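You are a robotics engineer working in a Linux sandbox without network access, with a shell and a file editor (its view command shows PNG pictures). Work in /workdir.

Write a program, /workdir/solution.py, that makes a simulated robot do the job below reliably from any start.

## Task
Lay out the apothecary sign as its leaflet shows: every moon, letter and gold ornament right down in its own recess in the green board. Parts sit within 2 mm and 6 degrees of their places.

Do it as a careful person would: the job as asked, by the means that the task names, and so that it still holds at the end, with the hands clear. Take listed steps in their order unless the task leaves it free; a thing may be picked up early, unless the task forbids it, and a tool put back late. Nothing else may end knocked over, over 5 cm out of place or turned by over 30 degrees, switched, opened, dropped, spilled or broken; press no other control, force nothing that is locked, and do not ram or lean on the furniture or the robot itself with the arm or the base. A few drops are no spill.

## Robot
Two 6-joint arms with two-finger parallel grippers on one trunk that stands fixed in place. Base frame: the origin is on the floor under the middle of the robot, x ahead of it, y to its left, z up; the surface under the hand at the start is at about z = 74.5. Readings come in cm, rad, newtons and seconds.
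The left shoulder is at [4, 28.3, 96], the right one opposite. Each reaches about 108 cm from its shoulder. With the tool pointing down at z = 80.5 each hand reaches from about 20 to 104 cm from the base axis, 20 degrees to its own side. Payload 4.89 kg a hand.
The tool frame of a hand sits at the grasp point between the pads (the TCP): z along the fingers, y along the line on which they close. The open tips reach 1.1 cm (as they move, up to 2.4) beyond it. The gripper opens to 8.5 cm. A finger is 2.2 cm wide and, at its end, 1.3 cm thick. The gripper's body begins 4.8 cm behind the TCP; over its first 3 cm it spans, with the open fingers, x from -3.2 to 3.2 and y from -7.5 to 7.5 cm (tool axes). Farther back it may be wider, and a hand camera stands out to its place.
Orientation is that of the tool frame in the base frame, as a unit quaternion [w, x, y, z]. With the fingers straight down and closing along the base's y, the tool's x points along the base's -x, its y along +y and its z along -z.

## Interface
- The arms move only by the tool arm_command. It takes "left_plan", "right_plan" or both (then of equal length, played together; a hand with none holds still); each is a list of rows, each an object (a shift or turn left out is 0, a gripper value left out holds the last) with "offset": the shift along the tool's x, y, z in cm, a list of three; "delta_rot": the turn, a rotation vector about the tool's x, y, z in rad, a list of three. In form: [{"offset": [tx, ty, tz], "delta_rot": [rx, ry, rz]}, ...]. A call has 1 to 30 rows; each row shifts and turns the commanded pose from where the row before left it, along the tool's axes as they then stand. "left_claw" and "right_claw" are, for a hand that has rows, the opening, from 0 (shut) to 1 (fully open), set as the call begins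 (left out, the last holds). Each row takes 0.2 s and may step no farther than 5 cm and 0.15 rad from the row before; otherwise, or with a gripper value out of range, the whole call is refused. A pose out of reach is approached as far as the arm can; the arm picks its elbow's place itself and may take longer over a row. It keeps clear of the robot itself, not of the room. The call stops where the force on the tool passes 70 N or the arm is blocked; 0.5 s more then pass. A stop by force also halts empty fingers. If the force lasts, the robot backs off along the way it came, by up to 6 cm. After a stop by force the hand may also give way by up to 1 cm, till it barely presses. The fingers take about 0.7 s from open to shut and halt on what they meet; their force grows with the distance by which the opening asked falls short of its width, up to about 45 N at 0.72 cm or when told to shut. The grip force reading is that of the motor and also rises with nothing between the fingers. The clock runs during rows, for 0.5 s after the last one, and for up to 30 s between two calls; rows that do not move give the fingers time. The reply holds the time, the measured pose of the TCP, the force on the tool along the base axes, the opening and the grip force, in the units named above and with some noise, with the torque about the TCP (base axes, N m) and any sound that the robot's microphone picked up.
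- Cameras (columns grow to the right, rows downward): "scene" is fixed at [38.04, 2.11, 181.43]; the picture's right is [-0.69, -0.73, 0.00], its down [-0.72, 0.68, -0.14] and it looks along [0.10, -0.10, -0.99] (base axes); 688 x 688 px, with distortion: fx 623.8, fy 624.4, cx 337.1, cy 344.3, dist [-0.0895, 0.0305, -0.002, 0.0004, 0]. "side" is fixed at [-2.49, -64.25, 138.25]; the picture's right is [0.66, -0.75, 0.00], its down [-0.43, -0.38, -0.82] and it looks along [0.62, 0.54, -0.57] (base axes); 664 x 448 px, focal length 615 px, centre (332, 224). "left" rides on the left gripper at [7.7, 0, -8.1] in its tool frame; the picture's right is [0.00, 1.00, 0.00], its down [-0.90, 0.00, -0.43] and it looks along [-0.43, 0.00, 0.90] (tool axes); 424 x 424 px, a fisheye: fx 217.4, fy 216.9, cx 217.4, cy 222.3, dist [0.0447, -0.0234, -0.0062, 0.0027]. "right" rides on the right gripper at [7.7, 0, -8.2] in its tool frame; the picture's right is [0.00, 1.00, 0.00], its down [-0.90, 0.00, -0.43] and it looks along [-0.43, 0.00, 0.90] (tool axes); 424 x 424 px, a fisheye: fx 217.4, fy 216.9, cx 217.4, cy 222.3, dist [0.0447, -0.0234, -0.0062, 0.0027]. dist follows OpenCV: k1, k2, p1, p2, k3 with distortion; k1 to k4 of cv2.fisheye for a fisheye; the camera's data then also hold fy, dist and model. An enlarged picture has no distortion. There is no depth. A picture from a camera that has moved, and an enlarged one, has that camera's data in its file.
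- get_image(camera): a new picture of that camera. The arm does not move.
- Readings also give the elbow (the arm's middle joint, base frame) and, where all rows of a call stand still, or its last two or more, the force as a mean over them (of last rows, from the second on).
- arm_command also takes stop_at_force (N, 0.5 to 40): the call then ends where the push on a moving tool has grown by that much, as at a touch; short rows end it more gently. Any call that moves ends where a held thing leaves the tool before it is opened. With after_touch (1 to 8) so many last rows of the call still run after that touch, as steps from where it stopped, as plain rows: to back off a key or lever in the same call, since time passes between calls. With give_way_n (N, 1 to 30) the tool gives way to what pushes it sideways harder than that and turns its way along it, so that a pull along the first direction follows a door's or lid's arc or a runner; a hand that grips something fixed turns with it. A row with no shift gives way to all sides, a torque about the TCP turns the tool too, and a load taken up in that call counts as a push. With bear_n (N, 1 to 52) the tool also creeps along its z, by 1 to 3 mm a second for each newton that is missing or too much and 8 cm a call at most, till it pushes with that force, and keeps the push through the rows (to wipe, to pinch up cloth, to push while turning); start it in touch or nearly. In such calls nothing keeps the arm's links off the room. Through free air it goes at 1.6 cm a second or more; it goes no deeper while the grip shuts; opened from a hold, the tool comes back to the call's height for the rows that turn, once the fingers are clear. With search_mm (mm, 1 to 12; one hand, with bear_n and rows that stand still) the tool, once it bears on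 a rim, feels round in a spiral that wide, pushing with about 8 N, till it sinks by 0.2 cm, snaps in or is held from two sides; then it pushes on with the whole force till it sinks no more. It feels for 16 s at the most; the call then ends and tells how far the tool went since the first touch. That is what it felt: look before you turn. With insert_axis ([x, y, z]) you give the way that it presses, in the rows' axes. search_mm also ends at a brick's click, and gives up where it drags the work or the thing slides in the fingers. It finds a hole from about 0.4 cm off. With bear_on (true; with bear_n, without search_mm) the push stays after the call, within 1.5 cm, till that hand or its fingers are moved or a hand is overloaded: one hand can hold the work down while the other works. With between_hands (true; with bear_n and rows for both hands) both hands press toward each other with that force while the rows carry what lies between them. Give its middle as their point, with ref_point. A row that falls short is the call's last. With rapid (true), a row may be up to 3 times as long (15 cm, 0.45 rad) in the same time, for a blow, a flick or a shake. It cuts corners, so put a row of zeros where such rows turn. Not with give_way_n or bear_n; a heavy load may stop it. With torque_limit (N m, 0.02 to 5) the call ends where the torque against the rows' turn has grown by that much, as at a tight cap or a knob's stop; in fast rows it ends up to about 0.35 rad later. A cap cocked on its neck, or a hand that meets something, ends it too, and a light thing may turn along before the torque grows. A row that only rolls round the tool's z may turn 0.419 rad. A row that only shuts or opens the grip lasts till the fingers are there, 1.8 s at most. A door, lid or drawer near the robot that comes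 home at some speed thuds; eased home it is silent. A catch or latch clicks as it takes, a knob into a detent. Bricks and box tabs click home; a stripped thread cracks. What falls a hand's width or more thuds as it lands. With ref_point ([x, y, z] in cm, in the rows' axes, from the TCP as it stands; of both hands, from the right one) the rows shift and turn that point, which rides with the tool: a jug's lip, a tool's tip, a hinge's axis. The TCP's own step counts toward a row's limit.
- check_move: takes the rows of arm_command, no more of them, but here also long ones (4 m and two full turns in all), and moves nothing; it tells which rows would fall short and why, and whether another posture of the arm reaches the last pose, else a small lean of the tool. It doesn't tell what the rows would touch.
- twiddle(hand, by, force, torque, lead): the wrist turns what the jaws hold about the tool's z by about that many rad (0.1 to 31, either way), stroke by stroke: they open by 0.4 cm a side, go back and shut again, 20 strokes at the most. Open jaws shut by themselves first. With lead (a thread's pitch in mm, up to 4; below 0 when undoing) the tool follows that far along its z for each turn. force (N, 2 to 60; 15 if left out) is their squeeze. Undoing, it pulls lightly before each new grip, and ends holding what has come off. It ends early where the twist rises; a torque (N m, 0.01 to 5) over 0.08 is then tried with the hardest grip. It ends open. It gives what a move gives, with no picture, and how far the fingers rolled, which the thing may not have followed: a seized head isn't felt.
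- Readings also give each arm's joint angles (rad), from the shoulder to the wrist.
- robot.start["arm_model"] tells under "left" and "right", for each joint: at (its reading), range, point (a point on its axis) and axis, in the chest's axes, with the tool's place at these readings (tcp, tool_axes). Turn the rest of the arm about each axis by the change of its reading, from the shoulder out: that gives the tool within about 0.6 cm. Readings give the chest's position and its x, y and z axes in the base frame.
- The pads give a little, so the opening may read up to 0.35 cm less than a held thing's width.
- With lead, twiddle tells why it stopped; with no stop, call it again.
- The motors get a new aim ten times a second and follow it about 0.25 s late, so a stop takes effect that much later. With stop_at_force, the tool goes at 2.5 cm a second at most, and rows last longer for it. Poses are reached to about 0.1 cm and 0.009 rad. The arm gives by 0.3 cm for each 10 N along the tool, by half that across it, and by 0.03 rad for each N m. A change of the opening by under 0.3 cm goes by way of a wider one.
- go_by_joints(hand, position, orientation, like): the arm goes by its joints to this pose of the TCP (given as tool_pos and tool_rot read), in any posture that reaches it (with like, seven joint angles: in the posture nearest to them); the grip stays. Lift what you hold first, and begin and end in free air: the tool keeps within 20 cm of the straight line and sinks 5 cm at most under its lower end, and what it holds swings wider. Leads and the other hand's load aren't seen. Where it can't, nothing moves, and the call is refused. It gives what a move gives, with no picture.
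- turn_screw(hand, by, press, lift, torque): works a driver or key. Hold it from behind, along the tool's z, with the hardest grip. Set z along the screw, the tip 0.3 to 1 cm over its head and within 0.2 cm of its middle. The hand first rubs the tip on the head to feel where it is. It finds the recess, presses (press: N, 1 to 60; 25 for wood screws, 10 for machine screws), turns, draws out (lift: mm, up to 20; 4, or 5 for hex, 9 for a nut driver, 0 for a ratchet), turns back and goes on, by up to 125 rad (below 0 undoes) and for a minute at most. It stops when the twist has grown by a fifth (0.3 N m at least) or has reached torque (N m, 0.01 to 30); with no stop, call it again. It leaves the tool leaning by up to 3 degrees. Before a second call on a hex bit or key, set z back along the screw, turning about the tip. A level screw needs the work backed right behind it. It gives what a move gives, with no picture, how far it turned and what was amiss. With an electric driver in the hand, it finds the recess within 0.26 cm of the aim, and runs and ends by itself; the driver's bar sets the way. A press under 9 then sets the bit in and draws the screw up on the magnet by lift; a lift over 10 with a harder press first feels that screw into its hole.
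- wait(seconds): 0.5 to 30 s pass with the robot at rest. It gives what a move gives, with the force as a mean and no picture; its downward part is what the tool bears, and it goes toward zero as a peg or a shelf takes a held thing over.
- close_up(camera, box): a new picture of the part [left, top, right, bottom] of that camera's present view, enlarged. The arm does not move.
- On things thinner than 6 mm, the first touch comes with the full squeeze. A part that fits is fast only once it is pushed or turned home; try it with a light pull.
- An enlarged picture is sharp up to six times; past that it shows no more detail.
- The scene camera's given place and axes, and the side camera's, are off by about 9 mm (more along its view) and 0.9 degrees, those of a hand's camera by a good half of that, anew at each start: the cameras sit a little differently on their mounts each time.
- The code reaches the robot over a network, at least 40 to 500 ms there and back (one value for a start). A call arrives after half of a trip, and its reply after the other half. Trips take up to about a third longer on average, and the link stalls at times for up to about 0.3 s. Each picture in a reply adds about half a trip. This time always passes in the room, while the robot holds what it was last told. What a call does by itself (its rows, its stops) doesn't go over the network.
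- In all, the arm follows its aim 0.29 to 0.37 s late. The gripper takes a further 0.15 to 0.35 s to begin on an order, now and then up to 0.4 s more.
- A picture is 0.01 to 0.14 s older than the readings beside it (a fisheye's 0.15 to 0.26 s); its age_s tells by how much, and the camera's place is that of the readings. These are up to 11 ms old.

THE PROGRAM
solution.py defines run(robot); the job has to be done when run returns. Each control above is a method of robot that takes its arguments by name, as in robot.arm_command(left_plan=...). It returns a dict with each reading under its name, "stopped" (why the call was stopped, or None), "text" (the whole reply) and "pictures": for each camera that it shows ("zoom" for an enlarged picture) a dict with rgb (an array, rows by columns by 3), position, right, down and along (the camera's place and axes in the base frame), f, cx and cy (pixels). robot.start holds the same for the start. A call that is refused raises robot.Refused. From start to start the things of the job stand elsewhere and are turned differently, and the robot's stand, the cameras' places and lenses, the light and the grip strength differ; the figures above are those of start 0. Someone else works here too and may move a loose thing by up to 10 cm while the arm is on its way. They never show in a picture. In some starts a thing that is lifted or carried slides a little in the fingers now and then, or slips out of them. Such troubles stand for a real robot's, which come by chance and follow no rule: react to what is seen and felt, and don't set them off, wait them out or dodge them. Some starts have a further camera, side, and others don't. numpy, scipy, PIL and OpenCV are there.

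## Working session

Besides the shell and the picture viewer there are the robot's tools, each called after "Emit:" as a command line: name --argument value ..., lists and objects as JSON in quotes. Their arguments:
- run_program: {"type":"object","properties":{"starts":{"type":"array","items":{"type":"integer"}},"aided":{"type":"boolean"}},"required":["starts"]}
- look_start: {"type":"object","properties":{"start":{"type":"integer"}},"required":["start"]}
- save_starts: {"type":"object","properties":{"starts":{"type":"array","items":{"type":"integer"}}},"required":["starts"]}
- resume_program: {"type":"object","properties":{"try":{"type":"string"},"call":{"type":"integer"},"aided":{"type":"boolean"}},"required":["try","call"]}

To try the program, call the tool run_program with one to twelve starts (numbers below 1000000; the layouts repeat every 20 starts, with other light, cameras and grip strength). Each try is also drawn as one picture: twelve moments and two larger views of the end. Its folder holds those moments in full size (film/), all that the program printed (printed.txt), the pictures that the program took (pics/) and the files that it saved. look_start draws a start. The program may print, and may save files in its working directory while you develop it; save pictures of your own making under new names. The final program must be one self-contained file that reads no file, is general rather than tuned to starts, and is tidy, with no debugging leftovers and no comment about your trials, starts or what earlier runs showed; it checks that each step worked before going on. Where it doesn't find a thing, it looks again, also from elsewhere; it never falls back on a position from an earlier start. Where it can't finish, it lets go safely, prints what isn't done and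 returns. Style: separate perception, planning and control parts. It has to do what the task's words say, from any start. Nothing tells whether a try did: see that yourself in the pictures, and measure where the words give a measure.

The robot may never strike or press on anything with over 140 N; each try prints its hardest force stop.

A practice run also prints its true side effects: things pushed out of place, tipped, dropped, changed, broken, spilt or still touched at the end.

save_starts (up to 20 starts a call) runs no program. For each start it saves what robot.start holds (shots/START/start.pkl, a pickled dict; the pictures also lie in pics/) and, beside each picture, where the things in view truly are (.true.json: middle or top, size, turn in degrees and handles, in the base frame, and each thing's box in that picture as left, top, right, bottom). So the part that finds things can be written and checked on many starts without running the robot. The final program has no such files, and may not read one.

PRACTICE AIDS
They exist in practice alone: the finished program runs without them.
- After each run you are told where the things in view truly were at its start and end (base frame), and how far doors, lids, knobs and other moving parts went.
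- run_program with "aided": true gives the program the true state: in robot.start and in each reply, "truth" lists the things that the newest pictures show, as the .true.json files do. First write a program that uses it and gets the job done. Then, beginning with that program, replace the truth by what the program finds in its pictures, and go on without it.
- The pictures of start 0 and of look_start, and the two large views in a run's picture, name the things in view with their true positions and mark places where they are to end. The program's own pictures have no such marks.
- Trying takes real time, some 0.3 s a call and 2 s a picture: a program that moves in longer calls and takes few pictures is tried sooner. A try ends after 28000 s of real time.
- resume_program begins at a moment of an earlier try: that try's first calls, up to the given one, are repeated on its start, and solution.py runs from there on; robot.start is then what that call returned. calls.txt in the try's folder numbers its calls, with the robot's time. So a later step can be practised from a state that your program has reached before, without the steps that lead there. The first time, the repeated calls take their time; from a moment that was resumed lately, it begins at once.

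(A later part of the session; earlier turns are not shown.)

```bash
cd /workdir && wc -l src/*.py dev/debug.py dev/drop.py && cat src/10_kit.py src/20_see.py
```

```text
  272 src/10_kit.py
  215 src/20_see.py
  223 src/30_find.py
  338 src/40_plan.py
  142 src/50_control.py
  452 src/60_job.py
   69 dev/debug.py
   27 dev/drop.py
 1738 total
"""Lay out the apothecary sign: every moon, letter and gold ornament into its own recess.

Sections: geometry, the kit, perception, planning, control and the job.
Lengths are in cm and angles in rad; a pose is a 4 x 4 matrix in the base frame.
"""
from copy import copy
from dataclasses import dataclass, field, replace
from functools import lru_cache
from itertools import product

import cv2
import numpy as np
from scipy import fft
from scipy.ndimage import gaussian_filter1d, maximum_filter
from scipy.optimize import least_squares, minimize
from scipy.spatial import cKDTree
from scipy.spatial.transform import Rotation

# ======================================================================================
# Geometry
# ======================================================================================


def rigid(shift=(0, 0, 0), turn=(0, 0, 0)):
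    """The pose with this shift and this rotation vector."""
    pose = np.eye(4)
    pose[:3, :3] = Rotation.from_rotvec(turn).as_matrix()
    pose[:3, 3] = shift
    return pose


def level(x, y, z, yaw):
    return rigid((x, y, z), (0, 0, yaw))


def raised(pose, by):
    return rigid((0, 0, by)) @ pose


def lifted_to(pose, z):
    return raised(pose, z - pose[2, 3])


def levelled(pose, z=None):
    """The pose without its tilt, and at another height if one is given."""
    return level(*pose[:2, 3], pose[2, 3] if z is None else z, yaw_of(pose))


def turn_of(pose):
    return Rotation.from_matrix(pose[:3, :3]).as_rotvec()


def yaw_of(pose):
    return float(np.arctan2(pose[1, 0], pose[0, 0]))


def tilt_of(pose):
    return float(np.arccos(np.clip(abs(pose[2, 2]), 0, 1)))


def wrap(angle):
    return (angle + np.pi) % (2 * np.pi) - np.pi


def inverse(pose):
    return np.linalg.inv(pose)


def at_height(points, z):
    return np.concatenate([points, np.full(points.shape[:-1] + (1,), float(z))], axis=-1)


def carry(pose, points):
    """Points (flat ones lie at z = 0) taken from the pose's frame to its parent's."""
    points = np.asarray(points, float)
    if points.shape[-1] == 2:
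        points = at_height(points, 0)
    return points @ pose[:3, :3].T + pose[:3, 3]


def apart(a, b):
    """The level distance between two poses."""
    return float(np.linalg.norm(a[:2, 3] - b[:2, 3]))


def circle(radius, count=16):
    angles = np.linspace(0, 2 * np.pi, count, endpoint=False)
    return radius * np.c_[np.cos(angles), np.sin(angles)]


def trace(starts, ends, step):
    """Evenly spread points on these segments, with the normals to their right."""
    sides = ends - starts
    lengths = np.linalg.norm(sides, axis=1)
    reached = np.cumsum(lengths)
    marks = np.arange(step / 2, reached[-1], step)
    index = np.searchsorted(reached, marks)
    along = sides[index] / lengths[index, None]
    points = ends[index] - along * (reached[index] - marks)[:, None]
    return points, np.c_[along[:, 1], -along[:, 0]]


def trace_loops(loops, step):
    return trace(np.concatenate(loops), np.concatenate([np.roll(p, -1, 0) for p in loops]), step)


def hull_of(points):
    return cv2.convexHull(np.float32(points))[:, 0].astype(float)


def distance_to(polygon, points):
    """The distance of flat points from a polygon, negative inside it."""
    sides = np.roll(polygon, -1, 0) - polygon
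    rel = points[..., None, :] - polygon
    share = np.clip((rel * sides).sum(-1) / (sides * sides).sum(-1), 0, 1)
    distance = np.linalg.norm(rel - share[..., None] * sides, axis=-1).min(-1)
    spans = (rel[..., 1] < 0) != (rel[..., 1] < sides[:, 1])
    left = (sides[:, 0] * rel[..., 1] > sides[:, 1] * rel[..., 0]) == (sides[:, 1] > 0)
    return np.where((spans & left).sum(-1) % 2 == 1, -distance, distance)


# ======================================================================================
# The kit. Outlines run anticlockwise and are written in tenths of a millimetre.
# A part's frame is under its middle; the board's is on its top face, with y up the sign.
# ======================================================================================

BOARD_THICKNESS = 1.1
RECESS_DEPTH = 0.5
PLAY = 0.075  # between a part and the wall of its recess
BEVEL = 0.08  # on the top edges of the parts and the rims of the recesses


def points_of(text):
    return np.array([pair.split(",") for pair in text.split()], float) / 100


def moon_outline(phase, radius=2.2, tip=0.19, scale=200):
    """A half disc joined to (phase > 0) or hollowed by a half ellipse, with rounded tips."""
    disc = circle(radius, 180)
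    disc[disc[:, 0] > 0, 0] *= phase
    middle = radius + 2 * tip
    mask = np.zeros((int(2 * middle * scale),) * 2, np.uint8)
    cv2.fillPoly(mask, [np.round((disc + middle) * scale * 16).astype(np.int32)], 1, shift=4)
    rounding = cv2.getStructuringElement(cv2.MORPH_ELLIPSE, (2 * round(tip * scale) + 1,) * 2)
    mask = cv2.morphologyEx(mask, cv2.MORPH_OPEN, rounding)
    contour = cv2.findContours(mask, cv2.RETR_EXTERNAL, cv2.CHAIN_APPROX_NONE)[0][0]
    smooth = gaussian_filter1d(contour.astype(np.float32), 5, axis=0, mode="wrap")
    outline = cv2.approxPolyDP(smooth, 1.2, True)[::-1, 0] / scale
    return outline - (outline.min(0) + outline.max(0)) / 2


@dataclass(eq=False)
class Shape:
    name: str
    outline: np.ndarray
    holes: list = field(default_factory=list)
    period: float = 2 * np.pi  # the least turn after which it looks the same; 0 if round
    gold: bool = False

    @property
    def height(self):
        """The height of the upright walls."""
        return 1.2 if self.gold else 1.3

    @property
    def top(self):
        """The height with any relief."""
        return 1.43 if self.gold else 1.3

    @property
    def radius(self):
        return float(np.linalg.norm(self.outline, axis=1).max())

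    @property
    def perimeter(self):
        return sum(cv2.arcLength(np.float32(loop), True) for loop in [self.outline] + self.holes)


FULL = Shape("full moon", moon_outline(1), period=0)
GIBBOUS = Shape("gibbous moon", moon_outline(0.5))
HALF = Shape("half moon", moon_outline(0))
THICK = Shape("thick crescent", moon_outline(-0.25))
CRESCENT = Shape("crescent", moon_outline(-0.455))
THIN = Shape("thin crescent", moon_outline(-0.64))
A = Shape("letter A", points_of("""
    -149,-152 -114,-165 -84,-165 -55,-86 55,-86 84,-165 114,-165 149,-152 31,165 -31,165"""),
          [points_of("0,56 28,-18 -28,-18")])
E = Shape("letter E", points_of("""
    -125,-165 125,-165 125,-99 -59,-99 -59,-33 88,-33 88,33 -59,33 -59,99 125,99 125,165
    -125,165"""))
F = Shape("letter F", points_of("""
    -125,-165 -59,-165 -59,-33 88,-33 88,33 -59,33 -59,99 125,99 125,165 -125,165"""))
I = Shape("letter I", points_of("""
    -85,-165 85,-165 85,-99 33,-99 33,99 85,99 85,165 -85,165 -85,99 -33,99 -33,-99 -85,-99"""),
          period=np.pi)
R = Shape("letter R", points_of("""
    -130,-165 -64,-165 -64,-43 -33,-43 72,-165 99,-165 130,-138 130,-131 44,-32 80,-6 102,24
    110,60 102,98 79,129 49,149 8,165 -130,165"""),
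          [points_of("-64,99 -2,98 32,84 43,62 32,38 -2,24 -64,23")])
S = Shape("letter S", points_of("""
    -77,130 -112,88 -102,40 -52,-13 29,-47 67,-73 54,-86 24,-102 -21,-92 -103,-57 -129,-118
    -33,-160 9,-166 54,-152 95,-126 129,-89 122,-42 73,7 -13,43 -40,69 -15,86 9,94 99,62
    125,121 41,162 -2,166"""))
CREST = Shape("gold crest", points_of("""
    -386,-133 -377,-190 -359,-208 350,-250 368,-242 379,-228 386,-208 385,-166 355,-95 183,115
    74,219 39,243 5,250 -40,241 -176,142 -334,-34 -369,-88"""), gold=True)
LEFT_SCROLL = Shape("left gold scroll", points_of("""
    293,197 247,237 212,248 -79,221 -116,195 -175,131 -276,-77 -293,-134 -309,-207 -294,-231
    -254,-248 -219,-245 -138,-212 42,-111 259,42 293,76 306,105 309,129 307,163"""), gold=True)
RIGHT_SCROLL = Shape("right gold scroll", points_of("""
    -284,207 -309,160 -310,119 -300,87 -273,53 -240,28 -25,-123 141,-213 224,-246 248,-248
    283,-237 305,-222 310,-197 308,-176 231,25 171,139 116,207 75,230 -208,248 -252,233"""),
                     gold=True)


@dataclass(eq=False)
class Seat:
    """A recess: the shape that it takes and where that lies on the board."""
    shape: Shape
    x: float
    y: float

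    @property
    def pose(self):
        return level(self.x, self.y, -RECESS_DEPTH, 0)


# The leaflet's steps. Within a step, parts that need room at their sides come first.
STEPS = [
    [Seat(HALF, -2.98, -5.93), Seat(GIBBOUS, -8.18, -6.19), Seat(FULL, -12.98, -6.72)],
    [Seat(THIN, 12.58, -6.77), Seat(CRESCENT, 7.44, -6.22), Seat(THICK, 2.24, -5.95)],
    [Seat(S, 9.86, -0.5), Seat(A, -6.48, -0.5), Seat(E, 5.92, -0.5), Seat(I, 3.13, -0.5),
     Seat(R, 0.26, -0.5), Seat(E, -3.09, -0.5), Seat(F, -9.7, -0.5), Seat(A, 0, 4.3)],
    [Seat(CREST, 0, 9.61), Seat(LEFT_SCROLL, -9.81, 5.47), Seat(RIGHT_SCROLL, 9.82, 5.47)],
]
SEATS = [seat for step in STEPS for seat in step]
SHAPES = list(dict.fromkeys(seat.shape for seat in SEATS))

_HALF_BOARD = points_of("""
    1800,-1404 1800,-4 1720,120 1580,160 1528,381 1403,600 1257,674 1101,862 880,958 618,960
    507,997 403,1159 204,1257""")
BOARD_OUTLINE = np.concatenate([_HALF_BOARD, [[0, 13.96]], _HALF_BOARD[::-1] * [-1, 1]])
BEADING = [points_of("1610,-1330 1750,-1330 1750,-50 1610,-50") * [side, 1] for side in (1, -1)]
BEADING_HEIGHT = 0.25

# The printed word: its field, and its straight edges (two points each, white on their left).
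PRINT_FIELD = points_of("-1400,-1280 1400,-1280 1400,-1020 -1400,-1020")
PRINT = points_of("""
    -1301,-1031 -1385,-1251 -1326,-1164 -1292,-1074 -1328,-1197 -1248,-1197 -1279,-1083
    -1250,-1163 -1152,-1251 -1235,-1031 -1232,-1283 -1137,-1283 -1085,-1059 -1085,-1250
    -1005,-1021 -1105,-1021 -1106,-1283 -991,-1284 -1024,-1144 -1023,-1058 -468,-1053
    -468,-1244 -496,-1282 -375,-1282 -320,-1020 -551,-1021 -404,-1244 -405,-1058 -263,-1053
    -263,-1168 -188,-1020 -283,-1020 -274,-1283 -179,-1282 -116,-1282 -11,-1282 -17,-1020
    -107,-1020 -30,-1245 -30,-1060 47,-1058 47,-1248 225,-1019 35,-1020 34,-1282 239,-1282
    210,-1258 125,-1260 677,-1029 593,-1248 653,-1161 685,-1076 697,-1077 727,-1157 828,-1248
    744,-1028 755,-1280 840,-1280 894,-1051 894,-1246 872,-1280 978,-1280 991,-1018 886,-1018
    958,-1134 958,-1054 998,-1182 1055,-1270 1112,-1250 1059,-1177 1260,-1020 1150,-1018
    1175,-1054 1242,-1171 1290,-1132 1246,-1054 1217,-1282 1332,-1282 1349,-1052 1304,-1136
    1315,-1169 1377,-1055""").reshape(-1, 2, 2)

# The leaflet is a card that leans back. Its frame is on the table under the middle of its
# lower edge, with y to the back. Its print is given coarsely, from dark (#) to white (.).
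LEAFLET_FACE = rigid((0, 0, 0.6), (np.radians(60), 0, 0))
LEAFLET_WIDTH, LEAFLET_HEIGHT = 42.0, 29.7
LEAFLET_PRINT = """
    ....+..+.++.................  .+++++.++++.................  ......++.+.+.++.+.+.++......
    .....+++......+......+......  ............+++++++.........  .........+++++++++++....+...
    ..+##+..+++++++++++++.++++..  .######.+++++++++++++++++#+.  .######.+++++++++++++++++++.
    .....++.+++++++++++++....++.  ..................+++.......  +++++++..........+++++++++..
    ............+.........+.....  .........+####+.....+###+...  ..+++...+#######...#######..
    ..++++..#########.########+.  .++++++.########+.#########.  .++++++.+++#####+.#########.
    ..................#########.  ..................+++++++++.""".split()

# ======================================================================================
# Perception
# ======================================================================================

LEVEL, UPRIGHT, FREE = [0, 1, 5], [0, 1, 2, 5], [0, 1, 2, 3, 4, 5]  # freedoms of a fit
RED, GREEN, BLUE = range(3)


def camera_pose(picture):
    axes = np.array([picture["right"], picture["down"], picture["along"]], float).T
    return rigid(picture["position"], Rotation.from_matrix(axes).as_rotvec())


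def to_pixels(lens, points):
    """Where points, given in a camera's own frame, appear in its picture."""
    depth = np.maximum(points[..., 2], 1e-3)
    x, y = points[..., 0] / depth, points[..., 1] / depth
    r2 = x * x + y * y
    if lens.get("model") == "fisheye":
        r = np.sqrt(r2) + 1e-9
        angle = np.arctan(r)
        gain = angle / r * np.polyval([*lens["dist"][::-1], 1], angle ** 2)
        x, y = x * gain, y * gain
    elif lens.get("model") == "radial":
        k1, k2, p1, p2, k3 = lens["dist"]
        gain = np.polyval([k3, k2, k1, 1], np.minimum(r2, 1))
        x, y = (x * gain + 2 * p1 * x * y + p2 * (r2 + 2 * x * x),
                y * gain + p1 * (r2 + 2 * y * y) + 2 * p2 * x * y)
    return np.stack([lens["cx"] + lens["f"] * x, lens["cy"] + lens.get("fy", lens["f"]) * y], -1)


class View:
    """A picture and its camera. The error is the camera's true pose in its reported one."""

    def __init__(self, picture, error=np.eye(4)):
        self.lens = picture
        self.reported = camera_pose(picture)
        self.pose = self.reported @ error
        self.rgb = cv2.GaussianBlur(np.asarray(picture["rgb"], np.float32), (0, 0), 0.6)
        self.usable = np.pad(np.ones(np.array(self.rgb.shape[:2]) - 4, np.uint8), 2)

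    @property
    def eye(self):
        return self.pose[:3, 3]

    def pixel_size(self, point):
        return float(np.linalg.norm(point - self.eye)) / self.lens["f"]

    def project(self, points):
        pixels = to_pixels(self.lens, carry(inverse(self.pose), points))
        return np.clip(pixels, -1e4, 1e4).astype(np.float32)

    def ignore(self, points):
        """Leave out what is hidden by the body that these points span."""
        cv2.fillConvexPoly(self.usable, cv2.convexHull(self.project(points).astype(np.int32)), 0)

    def sample(self, grid):
        """The colours at a grid of points, and which of the points are seen."""
        pixels = self.project(grid)
        colours = cv2.remap(self.rgb, pixels, None, cv2.INTER_LINEAR, None, cv2.BORDER_REPLICATE)
        return colours, cv2.remap(self.usable, pixels, None, cv2.INTER_NEAREST) > 0

    def flatten(self, pose, half, cell):
        """The same on a square in the pose's x-y plane: columns along x and rows along y."""
        count = 2 * round(half / cell) + 1
        fine = int(np.clip(round(cell / self.pixel_size(pose[:3, 3]) / 1.5), 1, 4))
        marks = (np.arange(count * fine) - (count * fine - 1) / 2) * cell / fine
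        colours, seen = self.sample(carry(pose, np.stack(np.meshgrid(marks, marks), -1)))
        return (cv2.resize(colours, (count, count), interpolation=cv2.INTER_AREA),
                seen.reshape(count, fine, count, fine).all((1, 3)))


def excess(colours, first, second):
    """By what share one colour channel passes another; shade hardly changes that."""
    a, b = colours[..., first], colours[..., second]
    return (a - b) / (a + b + 12)


def ramp(values, low, high):
    return np.clip((values - low) / (high - low), 0, 1)


# ---- Exact poses, by laying a model's edges on those of a picture ---------------------
# A model gives its edges as seen from an eye, and the tones that change across them, in
# units of the least change that counts. A single tone has to fall in the normal's direction.


class PartEdges:
    """The top edges of a part and, unless a recess may hide it, its foot."""

    def __init__(self, shape, foot=True):
        self.shape = shape
        self.points, self.normals = trace_loops([shape.outline] + shape.holes, 0.06)
        self.footed = foot & (distance_to(shape.outline, self.points) > -1e-6)

    def seen_from(self, eye):
        points, normals, height = self.points, self.normals, self.shape.height
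        slope = (eye[:2] - points) / max(eye[2], 1)
        facing = (slope * normals).sum(1)
        foot = self.footed & (facing > 0.15)
        rays = points[foot, None] + slope[foot, None] * np.linspace(0.1, height, 6)[:, None]
        foot[foot] = (distance_to(self.shape.outline, rays) > 0).all(1)
        rings = [(at_height(points[foot], 0), normals[foot])]
        if self.shape.gold:
            clear = facing > -0.55  # at a slant the relief hides the far edge
            rings.append((at_height(points[clear], height - BEVEL), normals[clear]))
        else:
            rings.append((at_height(points, height - BEVEL), normals))
            rings.append((at_height(points - BEVEL * normals, height), normals))
        points, normals = (np.concatenate(ring) for ring in zip(*rings))
        return points, normals, None

    def tones(self, colours, _):
        if self.shape.gold:
            return excess(colours, RED, GREEN) / 0.008
        return colours / (0.03 * colours.mean((1, 2), keepdims=True) + 0.9)


class BoardEdges:
    """The printed word and the borders of the wooden floors of empty recesses. The outline,
    which shadows blur, is for rough work."""
    WOOD, WHITE, DARK = np.array([[1 / 2, -1 / 2, 0], [1 / 15] * 3, [-1 / 8] * 3])

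    def __init__(self, empty, outline=False):
        loops = [seat.shape.outline + [seat.x, seat.y] for seat in empty]
        self.rims = trace_loops(loops, 0.15) if loops else (np.zeros((0, 2)),) * 2
        self.print = trace(PRINT[:, 0], PRINT[:, 1], 0.1)
        self.outline = trace_loops([BOARD_OUTLINE], 0.25) if outline else (np.zeros((0, 2)),) * 2

    def seen_from(self, eye):
        rims, normals = self.rims
        wall_shows = ((eye[:2] - rims) * normals).sum(1) < 0
        far = ((eye[:2] - self.outline[0]) * self.outline[1]).sum(1) < 0
        groups = [
            (np.c_[rims + PLAY * normals, np.where(wall_shows, -RECESS_DEPTH, -BEVEL)], normals),
            (at_height(self.print[0], 0), self.print[1]),
            (at_height(self.outline[0][far], -BEVEL), self.outline[1][far])]
        colour = np.repeat([self.WOOD, self.WHITE, self.DARK], [len(g[0]) for g in groups], 0)
        return (*(np.concatenate(column) for column in zip(*groups)), colour)

    @staticmethod
    def tones(colours, colour):
        return (colours * colour[:, None]).sum(-1)


@dataclass
class Fit:
    pose: np.ndarray
    quality: float  # how well the picture's edges lie on the model's, 0 to 1
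    points: np.ndarray  # the model's edge points in view, in its own frame


def edge_profiles(view, pose, model, offsets):
    """How strong the picture's edges are across the model's, and how a motion moves those."""
    eye = carry(inverse(pose), view.eye)
    points, normals, kind = model.seen_from(eye)
    across = at_height(normals, 0)
    colours, seen = view.sample(carry(pose, points[:, None] + offsets[:, None] * across[:, None]))
    pixels = (offsets[1] - offsets[0]) / view.pixel_size(carry(pose, points.mean(0)))
    steps = gaussian_filter1d(model.tones(colours, kind), max(0.7, 0.5 / pixels), axis=1, order=1)
    steps = np.linalg.norm(steps, axis=-1) if steps.ndim == 3 else np.maximum(-steps, 0)
    response = steps / (steps.max(1, keepdims=True) + min(pixels, 1))
    rays = points - eye
    across[:, 2] = -(across * rays).sum(1) / rays[:, 2]
    lever = np.c_[across, np.cross(points, across)]
    seen = seen.all(1)
    return points[seen], response[seen], lever[seen]


def align(views, pose, model, freedoms, reach):
    """Move a model, from about this pose, till its edges lie on those in the pictures."""
    finest = max(4 * views[0].pixel_size(pose[:3, 3]), 0.12)
    for reach in [r for r in (reach, reach / 2, reach / 4) if r > 1.3 * finest] + [finest] * 2:
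        offsets = np.linspace(-reach, reach, 33)
        profiles = [edge_profiles(view, pose, model, offsets) for view in views]
        points, response, lever = (np.concatenate(column) for column in zip(*profiles))
        if len(points) < 30:
            return Fit(pose, 0.0, points)
        lever, motion = lever[:, freedoms], np.zeros(6)
        for spread in np.geomspace(reach / 2, reach / 5, 12):
            misses = offsets - (lever @ motion[freedoms])[:, None]
            pull = response ** 3 * np.exp(-0.5 * (misses / spread) ** 2)
            stiffness = lever.T @ (lever * pull.sum(1)[:, None]) + 1e-2 * np.eye(len(freedoms))
            motion[freedoms] += np.linalg.solve(stiffness, lever.T @ (pull * misses).sum(1))
        pose = pose @ rigid(motion[:3], motion[3:])
    return Fit(pose, float(response[:, 15:18].max(1).mean()), points)


def calibrate(views, board, empty):
    """A hand camera's mounting error and the board's pose, from views of the board at several
    turns and tilts of the hand; also by how much the worst view disagrees with them."""
    model = BoardEdges(empty)
    values = np.r_[np.zeros(6), board[:3, 3], yaw_of(board)]

    def misses(values, view, points, pixels):
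        camera = view.reported @ rigid(values[:3], values[3:6])
        expected = to_pixels(view.lens, carry(inverse(camera) @ level(*values[6:]), points))
        return (expected - pixels).ravel() * view.pixel_size(board[:3, 3])

    for reach in (1.0, 0.6, 0.3):
        sightings = []
        for view in views:
            view.pose = view.reported @ rigid(values[:3], values[3:6])
            fit = align([view], level(*values[6:]), model, FREE, reach)
            if fit.quality > 0.45:
                points = fit.points[::5]
                sightings.append((view, points, view.project(carry(fit.pose, points))))
        if len(sightings) < 3:
            break
        values = least_squares(lambda v: np.concatenate([misses(v, *s) for s in sightings]),
                               values, loss="soft_l1", f_scale=0.03, x_scale="jac").x
    spreads = [np.sqrt(np.mean(misses(values, *sighting) ** 2)) for sighting in sightings]
    worst = max(spreads) if len(sightings) == len(views) else np.inf
    return rigid(values[:3], values[3:6]), level(*values[6:]), worst
```

```bash
cd /workdir && cat src/30_find.py
```

```text
# ---- Finding things without a first guess ---------------------------------------------


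def sweep(picture, stencil_at, yaws):
    """Slide a stencil over a picture at each yaw; gives each place's best score and yaw."""
    count, margin = len(picture), len(stencil_at(yaws[0])) // 2
    size = fft.next_fast_len(count + margin, True)

    def spectrum(square):
        channels = np.moveaxis(np.atleast_3d(square), 2, 0).astype(np.float32, order="C")
        return fft.fft(fft.rfft(channels, size, axis=2), size, axis=1)

    whole = spectrum(picture)
    best, best_yaw = np.full((count, count), -np.inf, np.float32), np.zeros((count, count))
    for yaw in yaws:
        scores = fft.irfft2((whole * spectrum(stencil_at(yaw)[::-1, ::-1])).sum(0), (size, size))
        scores = scores[margin:margin + count, margin:margin + count]
        best_yaw[scores > best] = yaw
        np.maximum(best, scores, out=best)
    return best, best_yaw


def pose_in(frame, cell, scores, yaws, index):
    """The pose that a cell of a sweep stands for."""
    row, column = (np.array(index) - len(scores) // 2) * cell
    return frame @ level(column, row, 0, yaws[tuple(index)])


def paint(polygons, yaw, half, cell):
    """How much of each cell of a square the turned polygons cover."""
    count = 2 * round(half / cell) + 1
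    canvas = np.zeros((4 * count,) * 2, np.uint8)
    turned = [carry(level(0, 0, 0, yaw), p)[:, :2] * 4 / cell + 2 * count - 0.5 for p in polygons]
    cv2.fillPoly(canvas, [np.round(p * 16).astype(np.int32) for p in turned], 255, shift=4)
    return cv2.resize(canvas, (count, count), interpolation=cv2.INTER_AREA) / np.float32(255)


def find_board(view, around, half, empty):
    """The board, anywhere in a square about a pose on the level of its top; None if unseen."""
    cell = 0.4
    frame = level(*around[:3, 3], 0)

    def relief(shades, seen):
        seen = seen.astype(np.float32)
        mean = cv2.GaussianBlur(shades * seen, (0, 0), 6) / (cv2.GaussianBlur(seen, (0, 0), 6) + 1e-3)
        return cv2.GaussianBlur(np.clip(shades - mean, -0.5, 0.5) * seen, (0, 0), 1)

    def stencil_at(yaw):
        light = [seat.shape.outline + [seat.x, seat.y] for seat in SEATS] + [PRINT_FIELD]
        shades = 0.7 * (paint(light, yaw, 27, cell) - paint([BOARD_OUTLINE], yaw, 27, cell))
        return relief(shades, np.ones_like(shades))

    colours, seen = view.flatten(frame, half, cell)
    picture = relief(np.log(colours.mean(-1) + 10), seen)
    scores, yaws = sweep(picture, stencil_at, np.radians(np.arange(0, 360, 4)))
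    guess = pose_in(frame, cell, scores, yaws, np.unravel_index(scores.argmax(), scores.shape))
    fit = align([view], guess, BoardEdges(empty, outline=True), UPRIGHT, 1.2)
    return fit.pose if fit.quality > 0.42 else None


def part_cues(colours, seen, gold):
    """For each cell: its edge (as a doubled angle), the edge's strength, and a wrong colour."""
    red, yellow = excess(colours, RED, GREEN), excess(colours, GREEN, BLUE)
    if gold:
        tones = np.dstack([red / 0.008, yellow / 0.05])
        wrong = 1 - cv2.dilate(ramp(red, 0.02, 0.06) * ramp(yellow, 0.2, 0.35), np.ones((3, 3)))
    else:
        tones = np.log(colours + 20) / 0.035
        wrong = np.maximum(ramp(np.hypot(red, yellow), 0.1, 0.2), ramp(-colours.mean(-1), -80, -50))
    down, across = np.gradient(tones, axis=(0, 1))
    doubled = ((across + 1j * down) ** 2).sum(-1)
    energy = (across ** 2 + down ** 2).sum(-1)
    edge = doubled / (energy + 1) * seen
    return np.dstack([edge.real, edge.imag, np.abs(edge) * (not gold), wrong]).astype(np.float32)


def part_stencil(shape, yaw, cell):
    """Weights for those cues: edges along the outline, and a plain face of the right colour."""
    loops = [shape.outline] + shape.holes
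    face = paint(loops, yaw, shape.radius + 2 * cell, cell)
    down, across = np.gradient(cv2.GaussianBlur(face, (0, 0), 0.6))
    edge = (across + 1j * down) ** 2
    core = cv2.distanceTransform(np.uint8(face > 0.5), cv2.DIST_L2, 5) > 2.5 + BEVEL / cell
    edge /= np.abs(edge).sum()
    return np.dstack([edge.real, edge.imag, -0.5 * core / max(core.sum(), 10),
                      -0.5 * face / face.sum()]).astype(np.float32)


@dataclass(eq=False)
class Part:
    shape: Shape
    pose: np.ndarray
    likeness: float = 1.0  # how much of its outline the picture bears out, up to 1
    view: View = None  # in which it was seen

    def adopt(self, seen):
        self.pose, self.likeness, self.view = seen.pose, seen.likeness, seen.view

    @property
    def merit(self):
        """Ranks rival readings of a spot: a longer outline borne out as well is the better."""
        return (self.likeness - 0.35) * self.shape.perimeter ** 0.5

    def outline(self, step=0.25):
        return carry(self.pose, trace_loops([self.shape.outline], step)[0])

    def brim(self):
        return self.outline() + [0, 0, self.shape.top - BEVEL]

    def overlaps(self, other):
        if apart(self.pose, other.pose) > self.shape.radius + other.shape.radius:
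            return False
        points = carry(inverse(other.pose), self.outline())[:, :2]
        return (apart(self.pose, other.pose) < 1
                or distance_to(other.shape.outline, points).min() < -0.12)


def likeness(view, shape, pose):
    cell = max(0.05, view.pixel_size(pose[:3, 3]))
    top = pose @ rigid((0, 0, shape.height - BEVEL))
    if shape.gold:  # its walls are of one colour with its top
        eye = carry(inverse(pose), view.eye)
        foot = shape.outline + (eye[:2] - shape.outline) * shape.height / max(eye[2], 5)
        shape = replace(shape, outline=hull_of(np.concatenate([shape.outline, foot])))
    cues = part_cues(*view.flatten(top, shape.radius + 2 * cell, cell), shape.gold)
    return float((cues * part_stencil(shape, 0, cell)).sum())


def inspect(view, shape, guess, reach, foot=True):
    """The part of this shape that fits the picture best, near a guess and on its level."""
    pose = align([view], guess, PartEdges(shape, foot), LEVEL, reach).pose
    return Part(shape, pose, likeness(view, shape, pose), view)


def triangulate(views, shape, guess, reach):
    """The same with any height and tilt, from pictures that were taken from several sides."""
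    pose = align(views, guess, PartEdges(shape, foot=False), FREE, reach).pose
    return Part(shape, pose, min(likeness(view, shape, pose) for view in views), views[-1])


def grain(view, shape, pose):
    """The fine pattern of a gold part's relief, as a unit vector."""
    colours, _ = view.flatten(pose @ rigid((0, 0, shape.top)), shape.radius, 0.06)
    shades = np.log(colours.mean(-1) + 10)
    shades = cv2.GaussianBlur(shades, (0, 0), 1) - cv2.GaussianBlur(shades, (0, 0), 4)
    shades = shades[paint([0.9 * shape.outline], 0, shape.radius, 0.06) > 0.5]
    return shades / (np.linalg.norm(shades) + 1e-6)


def track(part, view, guess):
    """The pose of a known part close to a guess: a plain one's by its edges, a gold one's by
    its relief. None if it is not there."""
    if not part.shape.gold:
        return inspect(view, part.shape, guess, 0.4).pose

    def moved(values):
        return guess @ level(*values[:2], 0, values[2] / part.shape.radius)

    pattern = grain(part.view, part.shape, part.pose)
    best = minimize(lambda values: -pattern @ grain(view, part.shape, moved(values)), np.zeros(3),
                    method="Nelder-Mead",
                    options={"initial_simplex": 0.06 * np.eye(4, 3), "xatol": 0.003, "fatol": 0.003})
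    return moved(best.x) if best.fun < -0.5 else None


def find_parts(view, frame, half, shapes=SHAPES):
    """All that could be parts standing on the frame's level, in a square about it."""
    cell = 0.18
    flat = view.flatten(frame @ rigid((0, 0, 1.2)), half + 4, cell)
    cues = {gold: cv2.GaussianBlur(part_cues(*flat, gold), (0, 0), 0.6) for gold in (False, True)}
    sweeps = {}
    for shape in shapes:
        yaws = np.arange(0, shape.period or 0.1, 0.4 / shape.radius)
        sweeps[shape] = sweep(cues[shape.gold], lambda yaw: part_stencil(shape, yaw, cell), yaws)
    rival = maximum_filter(np.max([scores for scores, _ in sweeps.values()], 0), round(2 / cell))
    parts = []
    for shape, (scores, yaws) in sweeps.items():
        peaks = (scores == maximum_filter(scores, round(2 / cell))) & (scores > 0.3)
        for index in np.argwhere(peaks & (scores > 0.75 * rival)):
            guess = pose_in(frame, cell, scores, yaws, index)
            if np.abs((inverse(frame) @ guess)[:2, 3]).max() < half + 1:
                for flip in (0, np.pi) if shape is S else (0,):  # an S is nearly symmetric
                    turned = guess @ level(0, 0, 0, flip)
                    parts.append(inspect(view, shape, turned, 0.6 if shape.gold else 0.3))
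    return parts


def sort_out(candidates, wanted, least=0.6):
    """The best readings that do not overlap, with no more of a shape than are wanted."""
    wanted, parts = list(wanted), []
    for part in sorted(candidates, key=lambda part: -part.merit):
        if part.likeness > least and part.shape in wanted and not any(map(part.overlaps, parts)):
            wanted.remove(part.shape)
            parts.append(part)
    return parts


def find_leaflet(view, table):
    """The leaflet's pose, found by its print, or None."""
    shades = np.array([["#+.".index(mark) for mark in row] for row in LEAFLET_PRINT], float)
    rows, columns = (np.indices(shades.shape) + 0.5).reshape(2, -1)
    spots = carry(LEAFLET_FACE, np.c_[(columns / shades.shape[1] - 0.5) * LEAFLET_WIDTH,
                                      (1 - rows / shades.shape[0]) * LEAFLET_HEIGHT])
    shades = (shades.ravel() - shades.mean()) / shades.std()
    blurred = copy(view)
    blurred.rgb = cv2.GaussianBlur(view.rgb, (0, 0), 0.6 / view.pixel_size(np.array([80, 0, table])))

    def best_of(xs, ys, yaws):
        places = np.stack(np.meshgrid(xs, ys, [table]), -1).reshape(-1, 3)
        found = []
        for yaw in yaws:
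            colours, seen = blurred.sample(places[:, None] + carry(level(0, 0, 0, yaw), spots))
            light = colours.mean(-1)
            light = seen * (light - (light * seen).sum(1, keepdims=True) / (seen.sum(1)[:, None] + 1))
            scores = (light * shades).mean(1) / (light.std(1) + 3)
            found.append((scores.max(), *places[scores.argmax(), :2], yaw))
        return max(found)

    _, x, y, yaw = best_of(np.arange(55, 110, 2), np.arange(-45, 46, 2), np.arange(-2.3, -0.8, 0.1))
    steps = np.linspace(-1, 1, 13)
    score, x, y, yaw = best_of(x + 2 * steps, y + 2 * steps, yaw + 0.1 * steps)
    return level(x, y, table, yaw) if score > 0.45 else None
```

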